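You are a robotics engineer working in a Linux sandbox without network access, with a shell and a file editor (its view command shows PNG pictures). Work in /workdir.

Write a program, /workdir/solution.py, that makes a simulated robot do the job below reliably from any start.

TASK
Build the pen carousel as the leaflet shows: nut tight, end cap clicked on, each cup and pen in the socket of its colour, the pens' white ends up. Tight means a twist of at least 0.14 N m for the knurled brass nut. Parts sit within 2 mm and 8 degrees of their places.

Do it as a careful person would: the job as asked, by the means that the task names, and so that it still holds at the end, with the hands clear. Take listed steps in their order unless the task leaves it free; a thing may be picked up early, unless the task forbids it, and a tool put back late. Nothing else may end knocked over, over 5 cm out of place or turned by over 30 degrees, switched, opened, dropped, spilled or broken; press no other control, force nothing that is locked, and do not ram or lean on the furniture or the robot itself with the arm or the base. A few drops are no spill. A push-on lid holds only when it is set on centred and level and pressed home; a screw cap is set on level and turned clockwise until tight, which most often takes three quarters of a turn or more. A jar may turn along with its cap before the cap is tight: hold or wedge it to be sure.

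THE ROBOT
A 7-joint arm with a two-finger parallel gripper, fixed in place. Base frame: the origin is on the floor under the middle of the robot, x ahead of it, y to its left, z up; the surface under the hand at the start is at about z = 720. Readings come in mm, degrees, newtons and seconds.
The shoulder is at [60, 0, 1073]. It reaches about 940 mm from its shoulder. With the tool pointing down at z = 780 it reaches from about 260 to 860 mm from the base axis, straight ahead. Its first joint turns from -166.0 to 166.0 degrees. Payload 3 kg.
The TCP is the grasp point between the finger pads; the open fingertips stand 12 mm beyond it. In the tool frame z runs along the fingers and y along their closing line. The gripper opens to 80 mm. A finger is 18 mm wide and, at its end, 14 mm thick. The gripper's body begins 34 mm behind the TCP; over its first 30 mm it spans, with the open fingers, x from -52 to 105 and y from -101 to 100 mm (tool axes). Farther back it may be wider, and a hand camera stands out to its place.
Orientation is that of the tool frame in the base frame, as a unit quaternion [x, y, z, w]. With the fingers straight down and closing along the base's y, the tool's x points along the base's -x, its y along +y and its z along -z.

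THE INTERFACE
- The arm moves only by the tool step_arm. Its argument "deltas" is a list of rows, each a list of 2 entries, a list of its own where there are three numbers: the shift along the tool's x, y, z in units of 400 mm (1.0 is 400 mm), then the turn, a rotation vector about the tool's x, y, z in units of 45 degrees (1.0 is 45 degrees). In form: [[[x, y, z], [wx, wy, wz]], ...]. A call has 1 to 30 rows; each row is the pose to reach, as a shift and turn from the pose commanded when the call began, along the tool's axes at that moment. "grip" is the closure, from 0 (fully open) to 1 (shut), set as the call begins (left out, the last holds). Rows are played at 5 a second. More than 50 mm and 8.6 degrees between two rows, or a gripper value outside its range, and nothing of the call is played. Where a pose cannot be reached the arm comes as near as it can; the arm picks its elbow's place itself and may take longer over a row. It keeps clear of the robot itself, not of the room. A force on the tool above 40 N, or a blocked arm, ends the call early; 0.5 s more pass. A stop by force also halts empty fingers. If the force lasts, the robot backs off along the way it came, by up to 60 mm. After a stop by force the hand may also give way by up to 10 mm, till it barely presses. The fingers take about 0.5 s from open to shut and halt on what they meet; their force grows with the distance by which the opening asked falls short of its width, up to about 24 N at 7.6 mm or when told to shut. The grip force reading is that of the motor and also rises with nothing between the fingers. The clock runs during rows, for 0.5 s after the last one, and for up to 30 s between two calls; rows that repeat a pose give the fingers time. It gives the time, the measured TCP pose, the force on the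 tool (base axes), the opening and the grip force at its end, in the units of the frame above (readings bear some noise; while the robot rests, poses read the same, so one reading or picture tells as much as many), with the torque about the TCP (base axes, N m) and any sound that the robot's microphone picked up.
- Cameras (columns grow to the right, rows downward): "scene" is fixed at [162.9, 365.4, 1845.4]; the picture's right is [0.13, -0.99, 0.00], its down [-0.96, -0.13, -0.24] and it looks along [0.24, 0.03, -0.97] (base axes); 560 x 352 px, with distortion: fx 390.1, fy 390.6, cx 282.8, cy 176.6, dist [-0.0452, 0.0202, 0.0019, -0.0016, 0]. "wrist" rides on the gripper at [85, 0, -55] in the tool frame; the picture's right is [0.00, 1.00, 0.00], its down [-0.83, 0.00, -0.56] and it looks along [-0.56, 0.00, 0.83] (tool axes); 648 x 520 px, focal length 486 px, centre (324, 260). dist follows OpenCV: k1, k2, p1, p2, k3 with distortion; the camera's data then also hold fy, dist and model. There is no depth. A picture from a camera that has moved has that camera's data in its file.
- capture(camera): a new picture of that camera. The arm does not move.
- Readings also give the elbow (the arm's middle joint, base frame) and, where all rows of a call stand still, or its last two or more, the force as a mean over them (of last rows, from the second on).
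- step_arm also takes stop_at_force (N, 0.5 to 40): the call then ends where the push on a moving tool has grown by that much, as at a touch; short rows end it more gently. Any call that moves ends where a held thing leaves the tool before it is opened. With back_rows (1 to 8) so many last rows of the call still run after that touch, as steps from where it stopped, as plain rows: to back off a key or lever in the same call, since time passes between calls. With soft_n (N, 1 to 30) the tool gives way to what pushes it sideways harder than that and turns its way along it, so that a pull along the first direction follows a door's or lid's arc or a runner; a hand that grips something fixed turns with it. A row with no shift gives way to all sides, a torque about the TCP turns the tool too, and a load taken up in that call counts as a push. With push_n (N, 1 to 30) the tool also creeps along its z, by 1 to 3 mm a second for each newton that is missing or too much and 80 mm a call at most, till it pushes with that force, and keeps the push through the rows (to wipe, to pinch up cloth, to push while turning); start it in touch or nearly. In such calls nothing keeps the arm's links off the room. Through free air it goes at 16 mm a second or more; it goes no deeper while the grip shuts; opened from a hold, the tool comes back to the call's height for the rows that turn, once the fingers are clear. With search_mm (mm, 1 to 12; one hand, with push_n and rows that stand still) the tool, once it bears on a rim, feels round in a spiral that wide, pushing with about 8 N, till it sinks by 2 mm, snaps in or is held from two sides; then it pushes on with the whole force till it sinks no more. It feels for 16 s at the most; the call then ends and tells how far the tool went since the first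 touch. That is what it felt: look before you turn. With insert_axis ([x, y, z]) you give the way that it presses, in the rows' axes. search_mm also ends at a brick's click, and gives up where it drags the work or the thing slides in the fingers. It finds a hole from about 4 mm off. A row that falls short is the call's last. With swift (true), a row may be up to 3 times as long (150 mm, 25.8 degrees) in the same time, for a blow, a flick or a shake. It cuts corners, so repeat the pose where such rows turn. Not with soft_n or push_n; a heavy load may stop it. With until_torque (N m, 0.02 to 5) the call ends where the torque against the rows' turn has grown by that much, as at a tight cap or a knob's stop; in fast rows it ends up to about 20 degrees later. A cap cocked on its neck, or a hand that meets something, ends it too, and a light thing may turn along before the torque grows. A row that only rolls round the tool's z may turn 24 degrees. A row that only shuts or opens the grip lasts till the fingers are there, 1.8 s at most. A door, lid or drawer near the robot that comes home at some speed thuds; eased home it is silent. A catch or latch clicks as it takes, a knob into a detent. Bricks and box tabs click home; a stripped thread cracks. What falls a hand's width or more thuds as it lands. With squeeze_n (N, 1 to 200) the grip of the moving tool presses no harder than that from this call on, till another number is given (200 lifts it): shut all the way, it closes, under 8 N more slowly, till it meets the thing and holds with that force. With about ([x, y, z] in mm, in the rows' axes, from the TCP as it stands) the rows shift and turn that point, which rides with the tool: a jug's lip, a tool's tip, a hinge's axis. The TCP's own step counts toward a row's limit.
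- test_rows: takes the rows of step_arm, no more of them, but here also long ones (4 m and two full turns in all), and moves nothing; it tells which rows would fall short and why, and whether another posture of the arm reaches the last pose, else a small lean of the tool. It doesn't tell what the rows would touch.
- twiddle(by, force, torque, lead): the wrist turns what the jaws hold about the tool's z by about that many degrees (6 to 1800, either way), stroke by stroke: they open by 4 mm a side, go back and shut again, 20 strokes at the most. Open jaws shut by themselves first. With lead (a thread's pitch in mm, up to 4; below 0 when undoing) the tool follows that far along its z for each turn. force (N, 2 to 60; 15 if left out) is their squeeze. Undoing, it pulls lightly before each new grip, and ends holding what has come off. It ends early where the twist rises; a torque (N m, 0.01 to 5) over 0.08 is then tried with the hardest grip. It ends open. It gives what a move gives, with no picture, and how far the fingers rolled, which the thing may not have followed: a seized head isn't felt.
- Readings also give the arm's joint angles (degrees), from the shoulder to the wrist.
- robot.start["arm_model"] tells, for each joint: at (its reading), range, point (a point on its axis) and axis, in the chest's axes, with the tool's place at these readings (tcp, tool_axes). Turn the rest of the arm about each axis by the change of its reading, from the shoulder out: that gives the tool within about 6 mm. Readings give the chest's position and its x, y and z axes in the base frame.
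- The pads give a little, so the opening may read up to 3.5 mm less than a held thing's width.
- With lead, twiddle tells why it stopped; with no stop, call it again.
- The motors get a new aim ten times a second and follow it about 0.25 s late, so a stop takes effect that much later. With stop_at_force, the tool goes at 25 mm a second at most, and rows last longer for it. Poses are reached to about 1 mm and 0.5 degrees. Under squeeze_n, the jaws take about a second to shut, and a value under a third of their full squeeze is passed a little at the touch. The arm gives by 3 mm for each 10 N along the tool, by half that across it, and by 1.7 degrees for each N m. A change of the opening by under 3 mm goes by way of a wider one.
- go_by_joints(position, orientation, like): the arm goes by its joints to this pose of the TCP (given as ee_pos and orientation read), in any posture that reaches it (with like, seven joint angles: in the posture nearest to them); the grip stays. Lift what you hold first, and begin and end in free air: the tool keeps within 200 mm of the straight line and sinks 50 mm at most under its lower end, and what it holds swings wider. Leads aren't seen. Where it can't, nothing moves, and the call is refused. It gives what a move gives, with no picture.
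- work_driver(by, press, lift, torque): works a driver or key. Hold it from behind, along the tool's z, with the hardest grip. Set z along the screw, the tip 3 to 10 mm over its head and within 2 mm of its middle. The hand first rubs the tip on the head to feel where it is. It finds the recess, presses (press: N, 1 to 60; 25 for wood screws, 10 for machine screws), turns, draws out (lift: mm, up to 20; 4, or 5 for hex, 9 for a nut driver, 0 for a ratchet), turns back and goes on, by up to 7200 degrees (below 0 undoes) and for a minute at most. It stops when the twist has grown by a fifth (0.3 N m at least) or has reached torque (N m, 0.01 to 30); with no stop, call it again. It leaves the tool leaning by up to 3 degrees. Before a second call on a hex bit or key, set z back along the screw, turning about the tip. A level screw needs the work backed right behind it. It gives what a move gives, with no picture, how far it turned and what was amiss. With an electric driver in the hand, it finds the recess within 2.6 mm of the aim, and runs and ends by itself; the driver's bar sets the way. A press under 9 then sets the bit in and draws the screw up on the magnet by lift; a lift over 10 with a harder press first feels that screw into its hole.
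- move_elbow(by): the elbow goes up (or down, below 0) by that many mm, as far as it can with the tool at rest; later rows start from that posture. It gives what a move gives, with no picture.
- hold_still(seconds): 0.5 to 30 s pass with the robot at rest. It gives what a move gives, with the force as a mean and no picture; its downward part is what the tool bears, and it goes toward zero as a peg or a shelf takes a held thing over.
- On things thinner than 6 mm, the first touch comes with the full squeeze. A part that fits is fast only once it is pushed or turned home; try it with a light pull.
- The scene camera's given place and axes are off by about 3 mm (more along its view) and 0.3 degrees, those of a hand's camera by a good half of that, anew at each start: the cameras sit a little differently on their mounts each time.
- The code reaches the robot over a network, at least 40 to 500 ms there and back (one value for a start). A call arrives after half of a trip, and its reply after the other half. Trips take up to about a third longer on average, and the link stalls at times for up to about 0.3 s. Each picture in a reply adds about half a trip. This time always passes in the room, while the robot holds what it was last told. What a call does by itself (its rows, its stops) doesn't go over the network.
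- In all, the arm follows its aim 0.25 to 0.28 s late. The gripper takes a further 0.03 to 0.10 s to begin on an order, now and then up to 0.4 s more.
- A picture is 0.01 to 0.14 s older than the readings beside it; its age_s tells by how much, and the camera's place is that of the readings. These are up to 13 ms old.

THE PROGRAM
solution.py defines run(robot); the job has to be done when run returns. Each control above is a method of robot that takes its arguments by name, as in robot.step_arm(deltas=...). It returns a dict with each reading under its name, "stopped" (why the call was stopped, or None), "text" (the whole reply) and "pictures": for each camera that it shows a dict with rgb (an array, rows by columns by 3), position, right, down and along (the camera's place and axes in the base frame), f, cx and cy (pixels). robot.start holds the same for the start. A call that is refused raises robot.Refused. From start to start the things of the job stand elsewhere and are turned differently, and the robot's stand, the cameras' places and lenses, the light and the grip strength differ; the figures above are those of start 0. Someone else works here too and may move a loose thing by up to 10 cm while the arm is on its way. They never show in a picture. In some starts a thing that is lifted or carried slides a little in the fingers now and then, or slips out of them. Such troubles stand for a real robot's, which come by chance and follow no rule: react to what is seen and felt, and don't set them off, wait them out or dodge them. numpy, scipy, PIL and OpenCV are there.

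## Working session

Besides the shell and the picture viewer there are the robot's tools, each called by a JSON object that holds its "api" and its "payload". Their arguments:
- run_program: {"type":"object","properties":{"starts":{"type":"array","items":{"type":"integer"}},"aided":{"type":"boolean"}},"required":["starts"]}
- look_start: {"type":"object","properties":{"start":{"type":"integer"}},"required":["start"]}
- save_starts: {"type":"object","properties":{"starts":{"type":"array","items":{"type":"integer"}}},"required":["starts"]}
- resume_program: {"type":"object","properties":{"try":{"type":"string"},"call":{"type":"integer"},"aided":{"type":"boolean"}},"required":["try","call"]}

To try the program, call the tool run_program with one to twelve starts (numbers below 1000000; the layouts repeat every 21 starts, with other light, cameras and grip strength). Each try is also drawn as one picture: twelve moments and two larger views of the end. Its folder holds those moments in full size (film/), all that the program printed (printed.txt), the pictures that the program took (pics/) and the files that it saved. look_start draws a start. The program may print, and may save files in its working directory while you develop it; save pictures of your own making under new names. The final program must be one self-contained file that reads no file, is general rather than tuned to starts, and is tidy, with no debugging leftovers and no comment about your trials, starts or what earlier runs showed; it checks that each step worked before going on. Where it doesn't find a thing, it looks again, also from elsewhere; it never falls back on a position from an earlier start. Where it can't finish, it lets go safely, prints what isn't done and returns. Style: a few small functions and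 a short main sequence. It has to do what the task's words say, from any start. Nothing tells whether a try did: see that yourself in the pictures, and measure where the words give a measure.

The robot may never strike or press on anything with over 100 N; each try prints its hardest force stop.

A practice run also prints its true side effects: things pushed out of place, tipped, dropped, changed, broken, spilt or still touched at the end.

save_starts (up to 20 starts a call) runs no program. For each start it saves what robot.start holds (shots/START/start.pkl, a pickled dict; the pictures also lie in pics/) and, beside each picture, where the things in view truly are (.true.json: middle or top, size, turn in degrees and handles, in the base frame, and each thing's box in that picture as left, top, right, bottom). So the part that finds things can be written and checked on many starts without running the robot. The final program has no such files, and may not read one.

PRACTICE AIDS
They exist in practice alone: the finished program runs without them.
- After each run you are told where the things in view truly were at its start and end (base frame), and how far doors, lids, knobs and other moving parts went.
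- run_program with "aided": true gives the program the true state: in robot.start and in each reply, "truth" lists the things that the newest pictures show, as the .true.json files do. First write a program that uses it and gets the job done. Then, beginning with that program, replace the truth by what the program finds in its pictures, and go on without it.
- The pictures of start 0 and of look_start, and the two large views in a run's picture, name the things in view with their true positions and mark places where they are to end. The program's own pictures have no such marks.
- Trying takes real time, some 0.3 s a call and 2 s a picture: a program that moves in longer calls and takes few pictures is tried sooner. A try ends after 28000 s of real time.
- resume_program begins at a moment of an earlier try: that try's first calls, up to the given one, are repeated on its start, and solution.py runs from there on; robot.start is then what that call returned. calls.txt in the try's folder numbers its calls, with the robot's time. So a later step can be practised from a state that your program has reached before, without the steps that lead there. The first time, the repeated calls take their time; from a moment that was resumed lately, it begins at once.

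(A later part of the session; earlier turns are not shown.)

```bash
cd /workdir; cat src/d_bench.py
```

```text
# ---------------------------------------------------------------- the bench: where things are

ON_TABLE = (3, 3, 0, 0, 0, 0)           # spreads of a thing that stays level
TURNING = (3, 3, 0, 0, 0, 3)
IN_FINGERS = (2, 0.5, 2, 0.7, 2, 3)     # along and about the tool's axes
SLIDES = (np.arange(-8, 8.1), 0, np.arange(-4, 14), 0, np.arange(-15, 15.1, 1.5), 0)
ROLLING = (np.arange(-12, 12.1, 1.5),) * 2 + (0, 0, 0, np.arange(-10, 10.1, 2))
ON_MOUNT = (3, 3, 3, 0.3, 0.3, 0.3)
GOOD = 0.45                             # agreement of a part's edges with pictures that show it
SURE = 0.55                             # score of a sighting that can be trusted
ARCS = ((520, 12), (630, 20), (400, 0))  # for looking over the table: radius, and the camera's pitch outward


def is_sure(part, score):
    return score > SURE * (0.6 if part.kind == "turntable" else 1)


class Bench:
    """What is known about the things on the table, and the ways of finding it out."""

    def __init__(self, arm):
        self.arm = arm
        self.parts = [Part(kind, colour) for kind in SHAPES for colour in (COLOURS if kind in ("cup", "pen") else [""])]
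        self.foot, self.turntable, self.ring = self.of_kind("foot", "turntable", "ring")
        self.foot.fitted = True
        self.held, self.in_tool, self.span, self.failed_grips = None, None, 0.0, []
        self.solids, self.holes, self.clutter, self.edges = {}, [], [], np.array([(0, 0, -np.inf)])

    def of_kind(self, *kinds):
        return [part for kind in kinds for part in self.parts if part.kind == kind]

    def others(self, *parts):
        return [part for part in self.parts if part not in parts and part.pose is not None]

    def columns(self, *without):
        return [column for part in self.others(self.held, *without) for column in part.columns() + part.sockets()]

    def obstacles(self, *without):
        return Obstacles(self.columns(*without), list(self.solids.values()))

    # ------------------------------------------------------------ looking

    def look(self):
        view = self.arm.look()
        if self.held:
            self.held.pose = view.tool @ self.in_tool
        return view

    def travel(self, tool, opening=None):
        """Goes to a pose over the top of everything."""
        arm, obstacles = self.arm, self.obstacles()
        load = np.zeros((1, 3))
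        if self.held:
            radius, height = self.held.shape.radius + 20, self.held.shape.height
            load = apply(self.in_tool, box_points(((-radius, -radius, 0), (radius, radius, height)), 12))
        for height in np.arange(max(arm.aim[2, 3], tool[2, 3]), 1200, 10):
            up, over = (raised(t, height - t[2, 3]) for t in (arm.aim, tool))
            if all(obstacles.clearance(t, 80) > 20 and obstacles.room(apply(t, load)) > 12
                   for t in [up] + path(up, over)):
                break
        arm.rise_to(up[2, 3])
        arm.move(over, opening)
        arm.lift_elbow()
        if over[2, 3] > tool[2, 3] + 0.5:
            arm.move(tool)

    def sweep(self, radius, pitch, azimuths):
        """Pictures from high over the table, on an arc round the robot."""
        if abs(azimuths[0] - azimuth(self.arm.position)) > abs(azimuths[-1] - azimuth(self.arm.position)):
            azimuths = azimuths[::-1]
        self.arm.rise_to(1100)
        views = []
        for angle in azimuths:
            tool = tool_pose(SHOULDER + radius * heading(angle) + 70 * Z, angle, 34 - pitch)
            if self.arm.reaches(path(self.arm.aim, tool)):
                self.arm.move(tool, None if self.held else 80)
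                self.arm.lift_elbow()
                views.append(self.look())
        return views

    def look_round(self, place, top):
        """Close pictures of a place from four sides, with the hand kept over a height."""
        angle, views, obstacles = azimuth(place), [], self.obstacles()
        spot = SHOULDER + heading(angle) * np.clip(np.hypot(*(place - SHOULDER)[:2]), 330, 740)
        for roll, height in ((-90, 112), (0, 47), (90, 112), (180, 47)):
            tool = tool_pose((*spot[:2], max(top, TABLE + 68) + height), angle + roll)
            while obstacles.clearance(tool, 80) < 20:
                tool = raised(tool, 10)
            self.travel(tool)
            views.append(self.look())
        return views

    # ------------------------------------------------------------ the first survey

    def survey(self):
        """Finds all the parts, the pens' block and the leaflet."""
        views = self.sweep(480, 8, np.arange(-35, 106, 28))
        self.arm.optics.balance(views)
        middle = 35 if self.identify(views, [self.foot]) else azimuth(self.foot.place)
        views += self.sweep(630, 20, middle + np.arange(-55, 56, 22))
        missing = self.identify(views, self.parts)
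        for radius, pitch, offset in ((400, 0, 0), (560, 10, 10), (650, 14, -10)):
            if missing:
                views += self.sweep(radius, pitch, middle + offset + np.arange(-72, 73, 18))
                missing = self.identify(views, missing)
        if missing:
            raise Trouble("can't find: " + ", ".join(part.name for part in missing))
        self.map_leaflet(views)
        self.map_block([pen.place for pen in self.of_kind("pen")])
        self.map_table(views)
        self.calibrate(views)
        self.arm.learn_bias()
        for part in self.others(self.turntable):
            refine(views, [part], part.pose, ON_TABLE, self.others(part), (3, 2))
        self.map_block([pen.place for pen in self.of_kind("pen")])

    def identify(self, views, parts):
        """Stands the parts where the views agree best; returns those that weren't seen clearly."""
        for part in parts:
            part.pose = None
        for kind in SHAPES:
            group = [part for part in parts if part.kind == kind]
            seen = [view.everywhere(group) for view in views if group]
            for part in group:
                found = np.array([s for one in seen for s in one[part] if self.is_free(part, s[1:])] + [(0, 0, 0)])
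                together = np.linalg.norm(found[:, None, 1:] - found[:, 1:], axis=2) < 7
                found = found[together[(together @ found[:, 0] ** 3).argmax()]]
                if is_sure(part, found[:, 0].max()):
                    self.stand(views, part, np.average(found[:, 1:], 0, found[:, 0] ** 3))
        pens = [part for part in parts if part.kind == "pen"]
        if pens and (any(pen.pose is None for pen in pens) or not self.sort_pens(views, pens)):
            for pen in pens:
                pen.pose = None
        return [part for part in parts if part.pose is None]

    def stand(self, views, part, xy):
        """Stands a part at a place, turned as the pictures show it."""
        part.pose = pose((*xy, part.rest))
        if part.shape.flat:
            orient(views, part, self.others(part) if part is self.ring else ())
        if part is self.turntable:
            refine(views, [part], part.pose, TURNING)

    def sort_pens(self, views, pens):
        """Pens are found by their white ends; this gives each place the pen of the colour seen there."""
        hues = np.array([[pen_hue(views, pen, self.others(pen))] for pen in pens])
        errors = abs(wrap(hues - [PEN_HUES[pen.colour] for pen in pens]))
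        places, owners = linear_sum_assignment(errors ** 2)
        for owner, place in zip(owners, [pen.pose for pen in pens]):
            pens[owner].pose = place
        return errors[places, owners].max() < 25

    def inland(self, points):
        """How far the points are from the table's edges; 0 for those off it or behind the leaflet."""
        points = np.atleast_2d(points)[:, :2]
        distance = -(points @ self.edges[:, :2].T + self.edges[:, 2]).max(1)
        if "leaflet" in self.solids:
            frame = self.solids["leaflet"][0]
            behind, along = ((points - frame[:2, 3]) @ frame[:2, :2]).T
            distance[(behind > 0) & (abs(along) < LEAFLET_WIDTH / 2)] = 0
        return np.maximum(distance, 0)

    def is_free(self, part, xy):
        """Whether the part could be standing there: on the table, and not inside another one."""
        return self.inland(xy)[0] > 0 and all(
            np.linalg.norm(other.place[:2] - xy) > other.shape.radius + part.shape.radius - 20 * other.fitted
            for other in self.others(part, self.held) if not (part.fitted and other.fitted))

    def map_table(self, views):
        """Finds the table's edges, and the places taken up by things that aren't part of the job."""
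        self.edges, covered = find_table(views, self.foot.place)
        known = self.obstacles()
        self.clutter = [(x, y, 5, TABLE, TABLE + 1) for x, y in covered[self.inland(covered) > 30]
                        if known.gap(np.array([(x, y, TABLE)])) > 30]

    def map_leaflet(self, views):
        score, frame = find_leaflet(views, self.foot.place)
        if score > 0.8:
            lean, half = np.radians(23), LEAFLET_WIDTH / 2 + 6
            self.solids["leaflet"] = frame, np.array([(-np.cos(lean), 0, np.sin(lean), 4), (1, 0, 0, 220),
                                                      (0, 1, 0, half), (0, -1, 0, half), (0, 0, 1, 272)])

    def map_block(self, holes):
        """Places the block round the holes in which the pens stand."""
        self.holes = np.array(holes)
        centre, size, angle = cv2.minAreaRect(self.holes[:, :2].astype(np.float32))
        a, b = np.array(size) / 2 + 25
        self.solids["block"] = pose((*centre, TABLE), angle * Z), np.array(
            [(1, 0, 0, a), (-1, 0, 0, a), (0, 1, 0, b), (0, -1, 0, b), (0, 0, 1, BLOCK_HEIGHT)])

    def calibrate(self, far_views):
        """Learns how the camera sits, from pictures of the turntable taken with the wrist turned all round."""
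        turntable, optics = self.turntable, self.arm.optics
        others = self.others(turntable)
        refine(far_views, [turntable], turntable.pose, TURNING, others, mount_spread=ON_MOUNT)
        first = optics.mount
        for _ in range(3):
            views = self.look_round(turntable.place, turntable.top)
            refine(views + far_views, [turntable], turntable.pose, TURNING, others, (8, 5, 3, 2, 1.5), ON_MOUNT)
            if min(agreement([view], [turntable], others) for view in views) > 0.7:
                return
            optics.mount = first
            far_views = self.search(turntable)
        raise Trouble("can't calibrate the camera")

    # ------------------------------------------------------------ finding a part again

    def revise(self, views, parts):
        """Finds a standing part anew, or several that have moved together. True if they show."""
        poses, before = [part.pose for part in parts], np.array([part.place for part in parts])
        if not self.identify(views, parts):
            after = np.array([part.place for part in parts])
            motion = motion_between(before, after)
            if abs(apply(motion, before) - after).max() < 5:
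                if parts[0].kind == "pen":
                    self.map_block(apply(motion, self.holes))
                return True
        for part, first in zip(parts, poses):
            part.pose = first
        return False

    def revise_moved(self, views, lost):
        """Looks for the waiting parts that these pictures should show and don't. True if the lost one shows."""
        waiting = [part for part in self.others(self.held) if part.standing and not part.fitted]
        moved = [part for part in waiting if part is not lost
                 and sum(view.shows(part.middle[None], self.columns(part))[0] for view in views) > 1
                 and agreement(views, [part], self.others(part)) < 0.15]
        pens, found = [part for part in waiting if part.kind == "pen"], False
        for part in moved + [lost]:
            found = self.revise(views, pens) if part in pens else part.kind != "pen" and self.revise(views, [part])
        return found

    def search(self, part):
        """Looks all over the table for a part that isn't where it was, or has fallen."""
        last, near, views = part.pose, part.middle, []
        for reach, (radius, pitch) in zip((200, 350, 500), ARCS):
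            views += self.sweep(radius, pitch, azimuth(near) + np.linspace(-0.15, 0.15, int(reach / 50)) * reach)
            if self.revise_moved(views, part) and (part.fitted or self.examine(part)):
                return views
            for score, part.pose in [] if part.fitted else self.guesses(views, part, near, reach)[:2]:
                if score > 0.25 and self.examine(part):
                    return views
            part.pose = last
        raise Trouble(f"can't find the {part.name}")

    def guesses(self, views, part, place, reach):
        """Poses that a part may have come to near a place, each with its agreement, the best first."""
        found, shape, others = [], part.shape, self.others(part)
        if part.kind not in ("cup", "pen"):
            found += [spot[None] for spot in perches(views, part, place, min(reach, 200)) if self.inland(spot)[0]][:3]
        if shape.skin:
            columns = self.columns(part)
            if part.kind == "sleeve":
                columns += [(x, y, 35, TABLE, TABLE + BLOCK_HEIGHT) for x, y, _ in self.holes]
            highest = 2 * shape.radius if shape.skin == "grey" else np.inf      # much in the background is grey

            def allowed(points):
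                return points[:, 2] - TABLE < np.minimum(self.inland(points) / 0.7, highest)

            found += [cloud for cloud in clouds(views, part.tint(shape.skin), place, reach, columns, allowed)
                      if len(cloud) > 15 and np.ptp(cloud[:, :2], axis=0).max() < 4 * shape.radius + shape.height][:3]
        return sorted((fit_to_cloud(views, part, cloud, others) for cloud in found), key=lambda fit: -fit[0])

    def examine(self, part):
        """Looks closely at where a part should be and measures it, however it lies. False if it isn't there."""
        place, views = part.middle, self.look_round(part.middle, part.top)
        fits = [(settle(views, part, self.others(part)) + 0.03, part.pose)]
        if fits[0][0] < 0.8:
            fits += self.guesses(views, part, place, 100)
        score, part.pose = max(fits, key=lambda fit: fit[0])
        return score > GOOD + 0.05

    # ------------------------------------------------------------ measuring at close range

    def measure(self, part, view):
        """Brings a loose part's place up to date. False if the picture doesn't show it there."""
        others, before = self.others(part), part.pose
        if part.standing:
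            refine([view], [part], pose(part.middle), TURNING if part.shape.flat else ON_TABLE, others)
            score = agreement([view], [part], others)
        else:
            score = track(view, part, pose(part.middle), TURNING, ROLLING, others)
        if score <= GOOD:
            part.pose = before
        return score > GOOD

    def locate(self, part, view):
        """The same for a part that may have been moved some way."""
        if not view.shows(part.middle[None])[0]:
            return True
        if part.kind == "pen" and part.standing:
            hue = pen_hue([view], part, self.others(part))
            return abs(wrap(hue - PEN_HUES[part.colour])) < 30 and self.measure(part, view)
        if part.standing and part is not self.turntable:
            found = [s for s in sightings(view, [part], part.place, 125)[part] if self.is_free(part, s[1:])]
            if found and is_sure(part, found[0][0]):
                self.stand([view], part, found[0][1:])
        return self.measure(part, view)

    @property
    def base(self):
        """The fitted part by which the carousel is measured."""
        return self.turntable if self.turntable.fitted else self.foot

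    def fitted_poses(self):
        return {part: part.pose for part in self.parts if part.fitted}

    def carry_along(self, before):
        """Moves the fitted parts from these poses in the way that the base has moved."""
        motion = self.base.pose @ np.linalg.inv(before[self.base])
        for part, first in before.items():
            part.pose = motion @ first

    def measure_carousel(self, views):
        """Brings the place of the foot and the turn of the turntable up to date. False if they don't show there."""
        base, before = self.base, self.fitted_poses()
        body = [base] if base is self.turntable else list(before)
        others = self.others(*body)
        if sum(len(visible_outline(body, view, others)[0]) for view in views) < 20:
            return True
        if base is self.turntable and agreement(views, body, others) < GOOD:
            base.pose = base.pose @ pose(turn=socket_turn(views, base, [self.held] * bool(self.held)) * Z)
            self.carry_along(before)
        refine(views, body, base.pose, TURNING if base is self.turntable else ON_TABLE, others)
        seen = agreement(views, body, others) > GOOD
        if not seen:
            base.pose = before[base]
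        self.carry_along(before)
        return seen

    def find_carousel(self):
        """Makes sure where the carousel is."""
        self.travel(tool_pose((*self.base.place[:2], TABLE + 330), azimuth(self.base.place) + 45))
        if not self.measure_carousel([self.look()]):
            before = self.fitted_poses()
            self.search(self.base)
            self.carry_along(before)

    def measure_held(self, view):
        """Brings the held part's place in the fingers up to date. False if it doesn't show there."""
        part, tool = self.held, view.tool
        part.pose, spread = tool @ self.in_tool, IN_FINGERS[:5] + (IN_FINGERS[5] * part.shape.flat,)
        seen = track(view, part, tool, spread, SLIDES, self.others(part)) > GOOD
        if seen:
            self.in_tool = np.linalg.inv(tool) @ part.pose
        return seen
```

```bash
cd /workdir; head -c 29000 src/e_job.py
```

```text
# ---------------------------------------------------------------- handling the parts

SPINDLE_TOP = TABLE + SHAPES["foot"].height
TILTS = (0, -5, 5, -9, 9, -12, 12, -15, 15, -20, 20, 27, 35)


def grip_at(point, floor, yaw, tilt):
    """The tool pose that grips at a point, or as little over it as keeps the fingertips off a floor."""
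    lean = np.radians(abs(tilt))
    return tool_pose((*point[:2], max(point[2], floor + 1.6 + FINGERTIP * np.cos(lean) + 10 * np.sin(lean))), yaw, tilt)


def lowest_tip(tool):
    return min(apply(tool, box_points(box))[:, 2].min() for box in finger_boxes(40))


def off_table(tool):
    """The tool pose, raised if need be so that the fingertips stay off the table."""
    return raised(tool, max(0, TABLE + 1.2 - lowest_tip(tool)))


def top_grips(part, tilts):
    """Grips over the top of a part that is more or less upright. One that sits on something may be gripped higher."""
    shape, yaws = part.shape, np.arange(30, 390, 60 if part.kind == "turntable" else 7.5)
    tools = [part.pose @ grip_at(shape.hold * Z, shape.ledge, yaw, tilt) for tilt in tilts for yaw in yaws]
    return [raised(tool, by) for tool in tools for by in ((0,) if part.standing else (0, 3)) if abs(tool[2, 1]) < 0.21]


def lying_grip(part, along, turn, tilt, higher=0.0):
    point = part.place + along * part.axis + higher * Z
    return grip_at(point, max(TABLE, point[2] - part.shape.radius), angle_of(part.axis) + turn, tilt)


def righting_grips(part):
    """Grips from which a fallen part can be brought upright, with the least slant between it and the hand first."""
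    tools = []
    for slant in (0, 10, 20, 30, 40, 43, 46):
        along = min(part.shape.hold, part.shape.height - 2) or part.shape.height / 2
        if part.kind == "pen":
            along = 124 if slant < 35 else 100      # so that the camera sees its tip
        if -20 <= lean_of(part.axis) - slant <= 51:
            tools.append(lying_grip(part, along, 0, lean_of(part.axis) - slant))
    return tools


def shifting_grips(part):
    """Grips by which a fallen part can be laid on its side elsewhere."""
    if lean_of(part.axis) > 160:
        return [lying_grip(part, 1, turn, -40) for turn in range(0, 360, 10)]
    shares = (0.5, 0.35, 0.65, 0.2, 0.8, 0.08, 0.92) if part.shape.height > 20 else (0.4,)
    tools = [lying_grip(part, share * part.shape.height, turn, tilt)
             for share in shares for turn in (0, 180) for tilt in (0, -15, 15, -30, 30, 45)]
    return [tool for tool in tools if -0.6 < -tool[:3, 2] @ part.axis < 0.65]


def end_grips(part):
    """Grips by the two ends, for a cup or the sleeve on its side."""
    if part.kind not in ("cup", "sleeve") or abs(part.axis[2]) > 0.2:
        return []
    return [lying_grip(part, part.shape.height / 2, turn, tilt, part.shape.radius / 2)
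            for turn in (90, -90) for tilt in (0, -15, 15, 30)]


def as_gripped(part, tool):
    """A part's pose in the tool's frame once the pads have centred it and set it square to themselves."""
    in_tool = np.linalg.inv(tool) @ part.pose
    by_ends = abs(in_tool[1, 2]) > 0.7
    square = in_tool[:3, 2] * ((0, 1, 0) if by_ends else (1, 0, 1))
    in_tool = pose(turn=np.degrees(np.cross(in_tool[:3, 2], square / np.linalg.norm(square)))) @ in_tool
    in_tool[1, 3] -= apply(in_tool, part.shape.height / 2 * Z)[1]
    if by_ends or part.shape.flat:
        return in_tool
    return in_tool @ pose(turn=(angle_of(in_tool[1, :3]) - 90) * Z)


class Handler(Bench):
    """Picks parts up, sets them down and puts them into their places."""

    def grips(self, part, obstacles):
        """Ways to grip a part where it is, best first, each with its clearance."""
        opening = part.shape.width + 12
        if lean_of(part.axis) < 25 or part.shape.flat:
            past_pens = part.kind == "cup" and any(pen.fitted for pen in self.of_kind("pen"))
            return ranked(top_grips(part, (-30,) if past_pens else TILTS), obstacles, opening, 160, 20)
        righting = [choice for tool in righting_grips(part) for choice in ranked([tool], obstacles, opening, 160)]
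        return ([choice for choice in righting if choice[0] > 5]
                + ranked(shifting_grips(part), obstacles, opening, 160, 45)
                + ranked(end_grips(part), obstacles, part.shape.height + 12, 160, 45))

    def first_in_reach(self, choices, lift):
        """The first of the ranked tool poses that the arm can come down to, or None."""
        refused = []
        for clearance, tool in choices:
            if clearance > 1.5 and not any(alike(tool, other) for other in refused):
                above = raised(tool, lift)
                if self.arm.reaches(path(self.arm.aim, above) + path(above, tool)):
                    return tool
                refused.append(tool)
        return None

    def pick(self, part):
        """Looks for the part and grips it."""
        arm, lift = self.arm, 70 if part.kind == "pen" and part.upright else 145
        for _ in range(4):
            expected = part.pose
            choices = self.grips(part, self.obstacles(part))
            choices.sort(key=lambda choice: sum(alike(choice[1], failed) for failed in self.failed_grips))
            tool = self.first_in_reach(choices, lift)
            if tool is None:
                raise Trouble("no room for the hand to grip it")
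            self.travel(raised(tool, lift), 80)
            if not self.locate(part, self.look()):
                raise Trouble("it isn't where it was")
            if np.linalg.norm(part.place - expected[:3, 3]) < 5:
                self.failed_grips.append(tool)
                near = max(part.top + FINGERTIP + 14 - tool[2, 3], 15)
                arm.move(raised(follow_part(tool, expected, part), near), part.span(tool) + 12)
                if not self.measure(part, self.look()):
                    raise Trouble("it isn't where it was")
                self.take(part, follow_part(tool, expected, part))
                self.failed_grips.pop()
                return
        raise Trouble("it keeps moving")

    def take(self, part, tool):
        """Goes down round the part and shuts the fingers on it."""
        arm, position = self.arm, tool[:3, 3]
        arm.move(raised(tool, arm.aim[2, 3] - position[2] - 6))
        if not arm.feel(position + 3 * Z, 3, 8):
            raise Trouble("something is in the fingers' way")
        arm.feel(position, 1, 5)
        arm.grip(0)
        self.held, self.in_tool = part, as_gripped(part, arm.tool)
        self.span = part.span(tool)
        self.check_hold()

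    def holds(self):
        return self.held and abs(self.arm.opening - self.span) < 4.5

    def check_hold(self):
        if not self.holds():
            raise Trouble("it isn't between the fingers")

    def let_go(self):
        part, self.held = self.held, None
        part.pose = self.arm.tool @ self.in_tool
        self.arm.grip(self.span + 10)

    def enter(self, home, rise, lowest):
        """Lowers the held part into an opening, feeling for it if need be. True if it went as deep as it should.

        With the TCP at home the part is seated, and so much higher it meets the opening.
        """
        arm, inside = self.arm, home[2] + rise - 3.5
        arm.feel(home + (rise + 3) * Z, 1, 7)
        if not arm.feel(home + max(rise - 7, 0) * Z, 0.7, 7) and arm.position[2] > inside:
            arm.push(8, search_mm=3)
            home = np.r_[arm.position[:2], home[2]]
        if arm.position[2] > inside:
            return False
        if arm.position[2] > lowest + 8:
            arm.feel(np.r_[home[:2], lowest + 5], 3, 9)
        if arm.position[2] > lowest + 2.5 or rise > 10:
            arm.feel(np.r_[home[:2], lowest], 0.8, 5)
        return arm.position[2] < lowest + 3.5

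    # ------------------------------------------------------------ setting down

    def free_spots(self):
        """Places on the table in easy reach, the nearest first."""
        spots = np.array([SHOULDER + out * heading(angle) for out in range(380, 701, 25) for angle in range(-60, 130, 3)])
        spots = spots[self.inland(spots) > 65, :2]
        return sorted(spots, key=lambda spot: np.linalg.norm(spot - self.arm.position[:2]))

    def has_room(self, model, room):
        """Whether a part could rest so with this much room to the table's edge, the carousel and everything else."""
        radius, height = 0.8 * model.shape.radius, model.shape.height
        points = apply(model.pose, box_points(((-radius, -radius, 0), (radius, radius, height)), 20))
        points[:, 2] = TABLE
        columns = self.columns() + self.clutter + [(*self.foot.place[:2], 155, TABLE, TABLE + 1)]
        return min(Obstacles(columns, list(self.solids.values())).gap(points), self.inland(points).min()) > room

    def standing_rests(self):
        """Groups of poses in which the held part can stand, those with plenty of room first."""
        for room in (55, 25):
            spots = (spot for spot in self.free_spots() if self.has_room(Part(self.held.kind, pose=pose((*spot, TABLE))), room))
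            for spot in itertools.islice(spots, 40):
                yield [pose((*spot, TABLE), turn * Z) for turn in range(0, 360, 15)]

    def lying_rests(self):
        """Groups of poses in which the held part can lie so that it can be brought upright from there."""
        model, obstacles = Part(self.held.kind), self.obstacles()
        for spot in (spot for spot in self.free_spots() if np.linalg.norm(spot - self.held.middle[:2]) > 30):
            for roll in (90, 60, 120, 30, 150, 0, -30, -60, 180):
                model.lay((*spot, TABLE + model.shape.radius), heading(azimuth(np.r_[spot, 0]) + roll))
                if self.has_room(model, 35) and any(
                        gap > 5 for gap, _ in ranked(righting_grips(model), obstacles, model.shape.width + 12, 160)):
                    yield [model.pose, model.pose @ pose(turn=180 * Z)]

    def put_down(self):
        """Leaves the held part on a free spot: upright if the grip allows, or else on its side."""
        part, arm, obstacles = self.held, self.arm, self.obstacles()
        arm.rise_to(min(arm.aim[2, 3] + 20, TABLE + 80))
        self.measure_held(self.look())
        for rests in itertools.chain(self.standing_rests(), self.lying_rests()):
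            tools = [rest @ np.linalg.inv(self.in_tool) for rest in rests]
            choices = ranked([off_table(tool) for tool in tools], obstacles, self.span + 10, 160, roll_of(arm.aim))
            tool = self.first_in_reach([choice for choice in choices if choice[0] > 2.5], 160)
            if tool is not None and self.lower_to(tool):
                self.let_go()
                part.pose = min(rests, key=lambda rest: np.linalg.norm(rest - part.pose))
                return arm.rise_to(max(TABLE + 175, part.top + 50))
        raise Trouble("no free spot to put it down")

    def lower_to(self, tool):
        self.travel(raised(tool, 20))
        self.arm.feel(tool[:3, 3] + 3 * Z, 2, 4)
        self.arm.feel(tool[:3, 3] - 2 * Z, 0.6, 3)
        return self.arm.position[2] < tool[2, 3] + 6

    # ------------------------------------------------------------ putting in place

    def goal(self, part):
        """The pose in which the part is to end."""
        frame = raised(self.base.pose, TABLE + part.shape.seat - self.base.place[2])
        if part.colour:
            return frame @ pose(turn=60 * COLOURS.index(part.colour) * Z) @ pose((70 if part.kind == "cup" else 33) * X)
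        return frame

    def tool_for(self, turn, height=0.0):
        """The tool pose that has the held part upright at a height over its place, turned by an angle."""
        return self.goal(self.held) @ pose(height * Z, turn * Z) @ np.linalg.inv(self.in_tool)

    def best_way(self, clear):
        """The turn of the held part that leaves the hand most room, and how far over its seat the hand must stop."""
        part, turns = self.held, np.arange(0, 360, 60 if self.held is self.ring else 7.5)
        obstacles = self.obstacles(*([] if part.colour else self.fitted_poses()))
        seated = self.tool_for(0)
        on_spindle = max(0, SPINDLE_TOP - PALM + 3.5 - seated[2, 3], TABLE + part.shape.seat - lowest_tip(seated))
        for short in {"pen": (0, 10, 20), "cup": (0,)}.get(part.kind, (on_spindle,)):
            tools = [self.tool_for(turn, short) for turn in turns]
            choices = ranked(tools, obstacles, self.span + 10, clear - short, roll_of(self.arm.aim))
            if part.kind == "cup":
                choices.sort(key=lambda choice: choice[0] < 3 or not self.sees_socket(choice[1]))
            tool = self.first_in_reach(choices, clear - short)
            if tool is not None:
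                return next(turn for turn, option in zip(turns, tools) if option is tool), short
        raise Trouble("no room for the hand to fit it")

    def sees_socket(self, tool):
        """Whether the camera is on the outer side of the cup, where the ring doesn't block its view."""
        return tool[:2, 0] @ (tool[:2, 3] - self.base.place[:2]) > 0

    def line_up(self):
        """Measures the held part and the carousel. Returns where the TCP must be for the part to be in its place."""
        part, view = self.held, self.look()
        self.check_hold()
        if not self.measure_held(view):
            raise Trouble("can't see it in the fingers")
        if not self.measure_carousel([view]):
            raise Trouble("can't see the carousel")
        return view.tool[:3, 3] + self.goal(part)[:3, 3] - part.place

    def insert(self):
        """Carries the held part to its place and lowers it as far as it goes."""
        part, arm = self.held, self.arm
        rise = part.shape.mouth - part.shape.seat
        clear = max(fitted.top for fitted in self.fitted_poses()) + 15 - TABLE - part.shape.seat
        turn, short = self.best_way(clear)
        self.travel(self.tool_for(turn, clear))
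        self.line_up()
        if np.linalg.norm(turn_between(arm.tool, self.tool_for(turn))) > 3:
            turn, short = self.best_way(clear)
        if np.linalg.norm(self.tool_for(turn, clear)[:3, 3] - arm.position) > 2.5:
            self.travel(self.tool_for(turn, clear))
        for _ in range(5):
            arm.move(self.tool_for(turn, rise + 6))
            home = self.line_up()
            if np.linalg.norm(turn_between(arm.tool, self.tool_for(turn))) < 1.2:
                if self.enter(home, rise, home[2] + short + {"nut": 6.5, "cap": 1.5}.get(part.kind, -1.5)):
                    return
                arm.rise_to(home[2] + rise + 6)
        raise Trouble("it won't go into its place")


def follow_part(tool, expected, part):
    """A tool pose that was chosen for a part's expected pose, moved to suit the measured one."""
    if part.upright and part.kind != "turntable":
        return pose(part.place - expected[:3, 3]) @ tool
    return part.pose @ np.linalg.inv(expected) @ tool


# ---------------------------------------------------------------- the job

class Job(Handler):
    def in_order(self):
        return self.of_kind("bearing", "turntable", "sleeve", "ring", "collar", "nut", "cap", "cup", "pen")

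    def make_room(self):
        """Sets aside the parts that the growing carousel would put out of the hand's reach."""
        x, y, _ = self.foot.place
        order = self.in_order()
        for index, part in enumerate(order):
            distance = np.hypot(*(part.place - self.foot.place)[:2])
            if part.kind in ("bearing", "turntable", "pen") or distance > 230:
                continue
            stack = [(99, 38), (45, 93), (15, 138)] + [(93, 73)] * (part.kind == "cup")
            columns = self.columns(*order[:index + 1]) + [(x, y, r, TABLE, TABLE + top) for r, top in stack]
            choices = self.grips(part, Obstacles(columns, list(self.solids.values())))
            if distance < 104 + part.shape.radius or not choices or choices[0][0] < 4:
                self.attempt(self.set_aside, part)

    def set_aside(self, part):
        if not self.held:
            self.pick(part)
        self.put_down()

    def pick_upright(self, part):
        """Picks the part up. A fallen one is set down and gripped anew till it can be fitted as it is held."""
        for _ in range(4):
            self.pick(part)
            if lean_of(-self.in_tool[:3, 2]) < {"pen": 15, "cup": 36, "sleeve": 36}.get(part.kind, 47):
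                return
            self.put_down()
        raise Trouble("can't get it upright")

    def fit(self, part):
        """Takes a part to its place, makes it fast and checks it."""
        if not part.fitted:
            if not self.held:
                self.pick_upright(part)
            self.insert()
            if part.kind == "cap":
                self.press_home()
            self.let_go()
            self.mark_fitted(part)
        if part.kind == "nut":
            self.tighten(part)
        if part.kind == "cap" and not self.arm.clicked:
            self.press_top(part)
        self.arm.rise_to(max(TABLE + 185, self.arm.position[2] + 60))
        self.check(part, [self.look()])

    def mark_fitted(self, part):
        goal = self.goal(part)
        part.pose, part.fitted = goal @ pose(turn=(angle_of(part.pose[:, 0]) - angle_of(goal[:, 0])) * Z), True

    def over_spindle(self, height, opening):
        """Brings the fingers round or over the spindle's top."""
        tool = tool_pose((*self.base.place[:2], height), azimuth(self.base.place) + 45)
        self.arm.rise_to(height + 25)
        self.travel(raised(tool, 25), opening)
        return tool

    def tighten(self, nut):
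        arm = self.arm
        arm.move(self.over_spindle(TABLE + nut.shape.seat + 9 + FINGERTIP, nut.shape.width + 10))
        for _ in range(6):
            if "rose to the torque" in arm.read(arm.robot.twiddle(by=1800, force=15, torque=0.18, lead=1.25))["text"]:
                return
        raise Trouble("it doesn't get tight")

    def press_home(self):
        """Presses down harder and harder till the cap clicks, then eases off."""
        self.arm.clicked = False
        for force in (6, 10, 13, 16, 20):
            if not self.arm.clicked:
                self.arm.push(force, 8)
        self.arm.push(2, 8)

    def press_top(self, cap):
        """Presses the cap on with the tips of the shut fingers."""
        tool = self.over_spindle(cap.top + FINGERTIP, 0)
        self.arm.feel(tool[:3, 3] - 2 * Z, 1, 3)
        self.press_home()
        if not self.arm.clicked:
            cap.fitted = False
            raise Trouble("it doesn't click on")

    def is_seated(self, part):
        goal = self.goal(part)
        return np.linalg.norm(part.place - goal[:3, 3]) < 2.5 and lean_of(part.axis) < 6

    def check(self, part, views):
        """Makes sure that a part that has been fitted is in its place."""
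        self.measure_carousel(views)
        others = self.others(part)
        spread = ANYHOW if len(views) > 1 else (0.5, 0.5, 3, 0.5, 0.5, 3 * part.shape.flat)
        refine(views, [part], part.pose, spread, others)
        seated = agreement(views, [part], others) > GOOD and self.is_seated(part)
        if part.kind == "pen":
            seated = seated and white_end_shows(views, part)
        if not seated:
            self.mark_fitted(part)
            seated = self.examine(part) and self.is_seated(part)
        if seated or part.kind == "nut":
            self.mark_fitted(part)
        else:
            part.fitted = False
        if not seated:
            raise Trouble("it doesn't sit in its place")

    def recover(self, part):
        """Frees the hand after trouble and finds out how things stand."""
        if self.held and not self.holds():
            self.let_go()
        if self.held and (part.kind != "pen" or lean_of(-self.in_tool[:3, 2]) > 15):
            self.put_down()
        if not self.held and not part.fitted:
            self.search(part)
            if self.is_seated(part):
                self.mark_fitted(part)
        self.find_carousel()

    def attempt(self, step, part, tries=8):
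        """Runs a step for a part, and again after trouble. True if it worked in the end."""
        for count in range(tries):
            try:
                if count:
                    self.recover(part)
                step(part)
                return True
            except (Trouble, self.arm.robot.Refused) as trouble:
                print(f"{part.name}: {trouble}")
        self.free_hand()
        return False

    def free_hand(self):
        """Leaves what the hand holds on the table or, failing that, where it is."""
        try:
            if self.holds():
                self.put_down()
        except (Trouble, self.arm.robot.Refused) as trouble:
            print(f"{self.held.name if self.held else 'hand'}: {trouble}")
        if self.held:
            self.arm.feel(np.r_[self.arm.position[:2], TABLE + FINGERTIP], 5, 5)
            self.let_go()
        self.arm.rise_to(TABLE + 300)

    def inspect(self):
        """Looks the carousel over from all round, and fits again what is amiss."""
        views = self.look_round(self.base.place, max(part.top for part in self.fitted_poses()))
        for part in self.of_kind("cap", "cup", "pen"):
            try:
                if part.fitted:
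                    self.check(part, views)
            except Trouble as trouble:
                print(f"{part.name}: {trouble}")
            if not part.fitted or (part.kind == "cap" and not self.arm.clicked):
                part.fitted = self.attempt(self.fit, part)
                views = self.look_round(self.base.place, max(part.top for part in self.fitted_poses()))

    def build(self):
        """Fits the parts in order. Without a part of the stack on the spindle, the rest can't follow."""
        for part in self.in_order():
            if not self.attempt(self.fit, part):
                part.fitted = False
                if part.kind not in ("cap", "cup", "pen"):
                    raise Trouble(f"the {part.name} isn't fitted")


def run(robot):
    job = Job(Arm(robot))
    try:
        job.survey()
        job.make_room()
        job.build()
        job.inspect()
        job.arm.rise_to(TABLE + 300)
    except (Trouble, robot.Refused) as trouble:
        print("Stopped:", trouble)
    left = [part.name for part in job.in_order() if not part.fitted]
    print("Not fitted: " + ", ".join(left) if left else "The carousel is built.")
```

```bash
cd /workdir; cat src/z_dev.py; cat dev/lib.py; cat dev/fake.py; cat dev/tf.py; ls runs
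```

```text
# ---- development logging
import pickle, time, traceback, functools
np.set_printoptions(suppress=True)
class Spy:
    def __init__(s, robot): s.r = robot; s.start = robot.start; s.Refused = robot.Refused; s.n = 0; s.depth = 0; s.clock = 0; s.f = open('log.txt', 'w'); s.calls = []
    def say(s, t): s.f.write(f"{s.n:4d} {' ' * s.depth}{t}\n"); s.f.flush()
    def __getattr__(s, name):
        def call(**kw):
            r = getattr(s.r, name)(**kw); s.n += 1
            s.calls.append((name, kw, {k: v for k, v in r.items() if k not in ('pictures', 'truth')}))
            if name == 'capture':
                s.say('PIC')
                for o in r.get('truth') or []:
                    w = o['name'].split(); TRUTH[(w[0] + ' ' if w[-1] in ('cup', 'pen') else '') + w[-1]] = o
            elif name == 'test_rows': s.say('test ' + str(r.get('would fall short'))[:150])
            else:
                s.clock = r['clock']
                known = ('clock', 'ee_pos', 'orientation', 'ft_force', 'ft_torque', 'gripper_width', 'gripper_force', 'joint angles', 'elbow', 'chest position', 'chest axes', 'stops so far', "joints allow a turn about the tool's z of", 'truth', 'mean force')
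                extra = '|'.join(l for l in r['text'].split('\n') if l.split(':')[0] not in known).replace("the force on the tool changed by as much as was asked; the commanded pose now lies on the row's line, as far along as the tool got", 'touch')[:300]
                s.say(f". {name[:4]}{len(kw.get('deltas', []))} { {k: np.round(v, 2).tolist() for k, v in kw.items() if k != 'deltas'} or ''} {r['ee_pos']} F{r['ft_force']} w{r['gripper_width']} j{r['joint angles'][2]:.0f} {extra}")
            return r
        return call
SPY = None
TRUTH = {}
def brief(v):
    if isinstance(v, Part): return v.name + (str(v.place.round(1)) + '%.1f/%.1f' % (angle_of(v.pose[:, 0]), lean_of(v.axis)) if v.pose is not None else '')
    if isinstance(v, np.ndarray) and v.shape == (4, 4): return f"{v[:3, 3].round(1)}roll{roll_of(v):.0f}tilt{np.degrees(np.arcsin(v[2, 0])):.1f}"
    if isinstance(v, (list, tuple)): return '[' + ','.join(brief(x) for x in v[:3]) + ']'
    if isinstance(v, (float, np.floating)): return '%.2f' % v
    return str(v) if isinstance(v, (int, bool, str, np.bool_)) or v is None else ''
def traced(f, enter=False):
    @functools.wraps(f)
    def g(*a, **k):
        if enter: SPY.say(f"> {f.__name__} {' '.join(brief(x) for x in a)} t={SPY.clock:.0f}")
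        SPY.depth += 1
        try: r = f(*a, **k)
        except Exception as e:
            SPY.say(f"! {f.__name__} {e!r}"); raise
        finally: SPY.depth -= 1
        more = ''
        if f.__name__ == 'measure_held': m = a[0].in_tool; more = f"in_tool {m[:3, 3].round(2)} axis {np.degrees(m[:2, 2]).round(1)}"
        if f.__name__ == 'measure_carousel': more = brief(a[0].base)
        if f.__name__ in ('examine', 'search') and a[1].name in TRUTH: o = TRUTH[a[1].name]; more = f"middle {a[1].middle.round(1)} axis {a[1].axis.round(2)} TRUE {o['centre']} yaw {o['yaw']} tilt {o['tilt']}"
        if f.__name__ == 'survey': more = f"{a[0].arm.optics.mount.round(2)} bias {a[0].arm.bias.round(2)} cam {np.linalg.inv(a[0].arm.optics.to_tool)[:3, 3].round(2)}"
        if f.__name__ == 'first_in_reach': more = 'clear ' + str([round(float(c), 1) for c, t in a[1] if t is r or r is None][:3])
        SPY.say(f"< {f.__name__} {' '.join(brief(x) for x in a if isinstance(x, Part) )} = {brief(r)} {more} {AG or ''}"); AG.clear()
        return r
    return g
def state(job): return dict(holes=np.array(job.holes).tolist(), parts={p.name: (None if p.pose is None else p.pose.round(5).tolist(), p.fitted) for p in job.parts}, solids={k: [x.round(5).tolist() for x in v] for k, v in job.solids.items()}, gains=job.arm.optics.gains.tolist(), to_tool=job.arm.optics.to_tool.tolist(), mount=job.arm.optics.mount.tolist(), bias=job.arm.bias.tolist(), held=job.held and job.held.name, in_tool=None if job.in_tool is None else job.in_tool.tolist())
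STATES = {}
_look = Bench.look
def look(job):
    v = _look(job); STATES[SPY.n] = dict(state(job), truth=dict(TRUTH), tool=job.arm.tool.tolist(), opening=job.arm.opening); return v
Bench.look = look
_agreement = agreement
AG = []
def agreement(*a):
    r = _agreement(*a); AG.append(round(float(r), 2)); return r
for _c in (Bench, Handler, Job):
    for _n in 'identify calibrate locate measure measure_carousel measure_held first_in_reach take best_way sort_pens enter check revise_moved lower_to'.split():
        if _n in _c.__dict__: setattr(_c, _n, traced(_c.__dict__[_n]))
    for _n in 'survey search pick insert tighten press_home press_top fit set_aside put_down make_room inspect examine recover find_carousel free_hand'.split():
        if _n in _c.__dict__: setattr(_c, _n, traced(_c.__dict__[_n], True))
_run = run
def run(robot):
    global SPY
    SPY = Spy(robot)
    try: (globals().get('dev_run') or _run)(SPY)
    except Exception: print(traceback.format_exc()[-900:])
    print('calls', SPY.n, 'clock', SPY.clock, 'cpu', round(time.process_time()))
    pickle.dump((SPY.calls, STATES), open('calls.pkl', 'wb'))
import json,glob,os,sys
exec(''.join(open(f).read() for f in sorted(glob.glob('/workdir/src/[a-y]_*.py'))))
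CAMT=np.eye(4); CAMT[:3,3]=[85,0,-55]; _a=np.radians(34.2); CAMT[:3,:3]=np.array([[0,1,0],[-np.cos(_a),0,-np.sin(_a)],[-np.sin(_a),0,np.cos(_a)]]).T
import pickle
np.set_printoptions(suppress=True,linewidth=200)
def pic(f):
    c=json.load(open(f[:-4]+'.json')); c['rgb']=cv2.imread(f)[...,::-1]; return c
def load(f,optics,opening=80):
    v=View(pic(f),opening,optics); v.file=f; return v
class Run:
    def __init__(s,name):
        s.d=d=glob.glob('/workdir/runs/'+name)[0]; s.calls,s.S=pickle.load(open(d+'/calls.pkl','rb')); fs=sorted(glob.glob(d+'/pics/*wrist.png'),key=lambda f:int(os.path.basename(f).split('_')[0]))
        s.files=dict(zip([i for i,c in enumerate(s.calls,1) if c[0]=='capture'],fs[1:])); s.first=fs[0]
        s.T0=min(s.S.items())[1]
    def at(s,n):
        S=s.S[n]; class_=type('A',(),{}); arm=class_(); op=Optics.__new__(Optics); op.gains=np.array(S['gains']); op.mount=np.array(S['mount'])
        op.to_tool=np.array(S['to_tool']) if 'to_tool' in S else np.linalg.inv(camera_pose(pic(s.files[n])))@np.array(S['tool'])
        arm.optics=op; arm.bias=np.array(S.get('bias',[0,0,0.])); arm.tool=arm.aim=np.array(S['tool']); arm.position=arm.tool[:3,3]; arm.opening=S['opening']; job=Job(arm); restore(job,S); return job,load(s.files[n],op,S['opening'])
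def restore(job,S):
    for p in job.parts:
        m,p.fitted=S['parts'][p.name]; p.pose=None if m is None else np.array(m)
        if p.name==S['held']: job.held=p
    job.holes=np.array([list(h[:2])+[728.] for h in S.get('holes',[])]); job.solids={k:tuple(np.array(x) for x in v) for k,v in S['solids'].items()}; job.in_tool=None if S['in_tool'] is None else np.array(S['in_tool'])
def overlay(view,parts,others=(),k=2,size=None):
    P,T=visible_outline(parts,view,others); uv=view.project(P); c=(uv.min(0)+uv.max(0))/2 if len(uv) else np.array([324,260]); size=size or 480
    if len(uv): k=min(size/(np.ptp(uv,axis=0).max()+30),6)
    M=np.array([[k,0,size/2-k*c[0]],[0,k,size/2-k*c[1]]]); im=cv2.warpAffine(np.ascontiguousarray(view.raw[...,::-1]),M,(size,size),flags=cv2.INTER_CUBIC)
    for q in uv: cv2.circle(im,tuple(np.round((k*(q-c)+size/2)*16).astype(int)),14,(0,255,0),-1,cv2.LINE_AA,4)
    return im
def sheet(ims,cols,out='/workdir/v/a.png'):
    ims=list(ims)
    while len(ims)%cols: ims.append(ims[0]*0)
    cv2.imwrite(out,np.vstack([np.hstack(ims[i:i+cols]) for i in range(0,len(ims),cols)]))
def truth(s):
    out={}
    for f in glob.glob(f'/workdir/shots/{s%21}/pics/*.true.json'):
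        for o in json.load(open(f))['things']:
            w=o['name'].split(); out[(w[0]+' ' if w[-1] in('cup','pen') else '')+w[-1]]=o
    return out
from lib import *
import time
RGB=dict(red=(170,25,25),orange=(210,90,15),yellow=(200,160,15),green=(25,110,40),blue=(25,60,150),purple=(80,35,130))
W_=(225,225,220)
def tubes(p):
    k=p.kind; c=RGB.get(p.colour)
    if k=='foot': return [(0,0,70,0,0,8,(60,60,62)),(0,0,4,0,8,128,(30,30,30))]
    if k=='bearing': return [(0,0,22,18,0,10,(170,170,170)),(0,0,18,9,0,9.8,(40,40,40)),(0,0,9,4.5,0,10,(170,170,170))]
    if k=='turntable':
        L=[(0,0,97.7,4.4,0,6,W_),(0,0,11.5,4.4,6,68,W_)]
        for i,n in enumerate(COLOURS):
            h=heading(60*i); c=RGB[n]; L+=[(70*h[0],70*h[1],25.4,23.3,6,13.8,c),(70*h[0],70*h[1],23.3,0,6,6.3,tuple(.8*np.array(c))),(33*h[0],33*h[1],9.5,6.6,6,11.8,c)]
        return L
    if k=='ring': return [(0,0,44,12,0,6,W_),(0,0,17,12,6,16,W_)]+[(*(33*heading(60*i))[:2],6.6,0,5,6.05,(70,50,40)) for i in range(6)]
    if k=='cup': return [(0,0,22,20,0,42,c),(0,0,20,0,0,2,c)]
    if k=='nut': return [(0,0,14,4.5,0,14,(210,170,50))]
    if k=='collar': return [(0,0,15,4.5,0,9,(130,130,132))]
    if k=='sleeve': return [(0,0,17,13.1,0,46,(200,160,115))]
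    if k=='cap': return [(0,0,9,0,0,14,(25,25,27)),(0,0,8.1,0,14,15.3,(55,55,57))]
    if k=='pen': return [(0,0,6,0,0,125,c),(0,0,5.5,0,125,134,W_)]
class Fake:
    class Refused(Exception): pass
    def __init__(s,layout,seed=0):
        s.rng=np.random.default_rng(seed); s.parts=[]; s.clock=0; s.n=0; s.pics=0
        for n,m in layout['parts'].items():
            w=n.split(); s.parts.append(Part(w[-1],w[0] if len(w)>1 else '',np.array(m)))
        s.leaf=np.array(layout['leaflet']); s.block=np.array(layout['block']); s.bs=layout['bs']
        s.cmd=tool_pose((300,300,1054),0); s.tool=s.cmd; s.w=80; s.held=None; s.mount=pose((.5,2,-1),(.1,-.1,.1)); s.start=s.reply(); s.start['pictures']=s.capture('wrist')['pictures']; s.hook=None
    def reply(s,stop=None,text=''):
        s.n+=1
        return dict(clock=s.clock,ee_pos=(s.tool[:3,3]+(.6,-.4,0)).round(1).tolist(),orientation=Rotation.from_matrix(s.tool[:3,:3]).as_quat().round(4).tolist(),gripper_width=s.w,elbow=[60,0,1390],gripper_force=0,stopped=stop,text=text,heard=text,ft_force=[0,0,0],ft_torque=[0,0,0],**{'joint angles':[0]*7,'mean force':[0,0,0]})
    def get(s,k): return [p for p in s.parts if p.kind==k][0]
    def test_rows(s,deltas): return {'would fall short':None,'text':'','stopped':None}
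    def hold_still(s,seconds): s.clock+=seconds; return s.reply()
    def twiddle(s,by,force,torque,lead):
        n=s.get('nut'); d=min(n.place[2]-821,by/360*1.25); n.pose=raised(n.pose,-d); s.tool=s.cmd=raised(s.cmd,-d); s.clock+=55; s.held=None; s.w=36
        return s.reply(text='rose to the torque' if n.place[2]<821.01 else '')
    def floor(s,p):
        f=s.get('foot'); d=np.linalg.norm((p.place-f.place)[:2])
        if d<80: return 829 if p.kind=='nut' else TABLE+p.shape.seat
        return p.rest
    def step_arm(s,deltas,grip=None,stop_at_force=None,push_n=None,**kw):
        assert 1<=len(deltas)<=30; prev=np.eye(4); stop=None; text=''
        if grip is not None:
            w=80*(1-grip)
            if s.held and w>s.w+1:
                p=s.held; s.held=None; p.pose=pose((*p.place[:2],s.floor(p)),angle_of(p.pose[:,0])*Z)
            if not s.held:
                for p in s.parts:
                    q=apply(np.linalg.inv(p.pose),s.tool[:3,3])
                    if p.kind!='foot' and w<p.shape.width<=s.w+1 and np.hypot(*q[:2])<7 and p.shape.ledge<q[2]-11<p.shape.height-2:
                        s.held=p; s.inn=np.linalg.inv(s.tool)@p.pose; s.inn[1,3]=0; s.w=p.shape.width-.8; break
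                else: s.w=w
        base=s.cmd
        for sh,tu in deltas:
            m=pose(np.array(sh)*400,np.array(tu)*45); d=np.linalg.inv(prev)@m; prev=m
            if np.linalg.norm(m[:3,3]-(m@np.linalg.inv(d))[:3,3])>50 or Rotation.from_matrix(d[:3,:3]).magnitude()>np.radians(8.6): raise s.Refused('long row')
            s.cmd=base@m; s.clock+=.2
            if stretch(s.cmd)>719: print('FAKE stretched')
            if s.held:
                s.held.pose=s.cmd@s.inn; under=s.floor(s.held)-s.held.place[2]
                if under>.3 and stop_at_force: s.cmd=raised(s.cmd,under); stop="on the row's line"; break
        if push_n and push_n>9: text='snap'
        s.clock+=.7; s.tool=pose(s.rng.normal(0,.2,3))@s.cmd
        if s.held: s.held.pose=s.tool@s.inn
        if s.hook: s.hook(s)
        return s.reply(stop,text)
    def capture(s,camera):
        s.pics+=1; N=s.tool@CAMT; C=N@s.mount; H,W=520,648; f=485.8
        u,v=np.meshgrid(np.arange(W,dtype=np.float32),np.arange(H,dtype=np.float32)); D=np.dstack([(u-324)/f,(v-260)/f,u*0+1])@C[:3,:3].T.astype(np.float32); o=C[:3,3]
        T=(TABLE-o[2])/np.minimum(D[...,2],-1e-3); P=o+T[...,None]*D; img=(np.array([130,101,77.])*(1+.04*np.sin(P[...,:1]/4))).astype(np.float32); Ci=np.linalg.inv(C); L=np.array([.3,.2,.93])
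        def roi(m,lo,hi):
            q=apply(Ci@m,box_points((lo,hi)))
            if q[:,2].max()<5: return
            uv=f*q[:,:2]/np.maximum(q[:,2:],5)+[324,260]; a=np.clip(uv.min(0),0,[W,H]).astype(int); b=np.clip(uv.max(0)+2,0,[W,H]).astype(int)
            if (b>a).all(): sl=np.s_[a[1]:b[1],a[0]:b[0]]; return sl,apply(np.linalg.inv(m),o),D[sl]@m[:3,:3]
        def put(sl,t,ok,n,m,c):
            ok=ok&(t>0)&(t<T[sl]); T[sl][ok]=t[ok]; n=np.broadcast_to(n,t.shape+(3,))[ok]@m[:3,:3].T; img[sl][ok]=np.array(c)*(.55+.45*(n@L))[:,None]
        def box(m,lo,hi,c):
            r=roi(m,lo,hi)
            if r: sl,e,d=r; a=(np.array(lo)-e)/d; b=(np.array(hi)-e)/d; t0=np.minimum(a,b); t=t0.max(2); put(sl,t,t<np.maximum(a,b).min(2),-np.sign(d)*(t0==t[...,None]),m,c)
        with np.errstate(all='ignore'):
          for p in s.parts:
            for x,y,ro,ri,z0,z1,c in tubes(p):
                m=p.pose@pose((x,y,0)); r=roi(m,(-ro,-ro,z0),(ro,ro,z1))
                if not r: continue
                sl,e,d=r
                for z,sg in((z0,-1),(z1,1)):
                    t=(z-e[2])/d[...,2]; rr=np.hypot(e[0]+t*d[...,0],e[1]+t*d[...,1]); put(sl,t,(rr<ro)&(rr>=ri),sg*Z,m,c)
                A=(d[...,:2]**2).sum(2); B=d[...,:2]@e[:2]
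                for R,sg in((ro,-1),(ri,1)):
                    if R: t=(-B+sg*np.sqrt(B*B-A*(e[:2]@e[:2]-R*R)))/A; q=e+t[...,None]*d; put(sl,t,(q[...,2]>z0)&(q[...,2]<z1),-sg*q*(1,1,0)/R,m,c)
          for lo,hi in finger_boxes(s.w): box(s.tool,lo,hi,(50,50,50))
          box(s.block,(-s.bs[0],-s.bs[1],0),(*s.bs,36),(215,175,120)); box(s.leaf@pose(turn=28*Y),(0,-210,0),(2,210,297),(290,290,290))
        img=cv2.GaussianBlur(img,(0,0),.6)+s.rng.normal(0,1.5,img.shape)
        return dict(stopped=None,text='',pictures={'wrist':dict(rgb=np.clip(img,0,255).astype(np.uint8),position=N[:3,3].tolist(),right=N[:3,0].tolist(),down=N[:3,1].tolist(),along=N[:3,2].tolist(),f=f,cx=324,cy=260)})
def layout0():
    t=truth(0); P={n:pose((*o['centre'][:2],728 if 'pen' in n else 720),(o['yaw']+90)*Z) for n,o in t.items()}
    for n,xy in {'nut':(525.7,426.2),'cap':(455.3,447.6),'purple cup':(49,694),'purple pen':(631,452)}.items(): P[n]=pose((*xy,728 if 'pen' in n else 720))
    c,sz,a=cv2.minAreaRect(np.array([m[:2,3] for n,m in P.items() if 'pen' in n],np.float32))
    return dict(parts=P,leaflet=pose((601,655,720),55*Z),block=pose((*c,720),a*Z),bs=np.array(sz)/2+24)
from fake import *
exec(open('/workdir/src/z_dev.py').read())
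os.makedirs('/tmp/f0',exist_ok=True); os.chdir('/tmp/f0')
r=Fake(layout0()); run(r); print(r.pics)
for p in r.parts: print(p.name,(p.place-r.get('foot').place).round(1),end='; ')
002_start0
003_start0
004_start0
005_start0
006_start0
007_start0
008_start0
009_start0
010_start0
011_start0
011_start1
011_start10
011_start11
011_start2
011_start3
011_start4
011_start5
011_start6
011_start7
011_start8
011_start9
012_start0
012_start3
012_start4
012_start9
013_start0
014_start0
014_start3
014_start4
014_start9
015_start9
016_start1
016_start3
016_start6
016_start9
017_start2
017_start5
017_start7
017_start8
018_start10
018_start11
018_start12
018_start13
019_start11
019_start13
019_start14
019_start16
020_start15
020_start17
020_start18
020_start19
021_start11
021_start13
021_start17
021_start19
```

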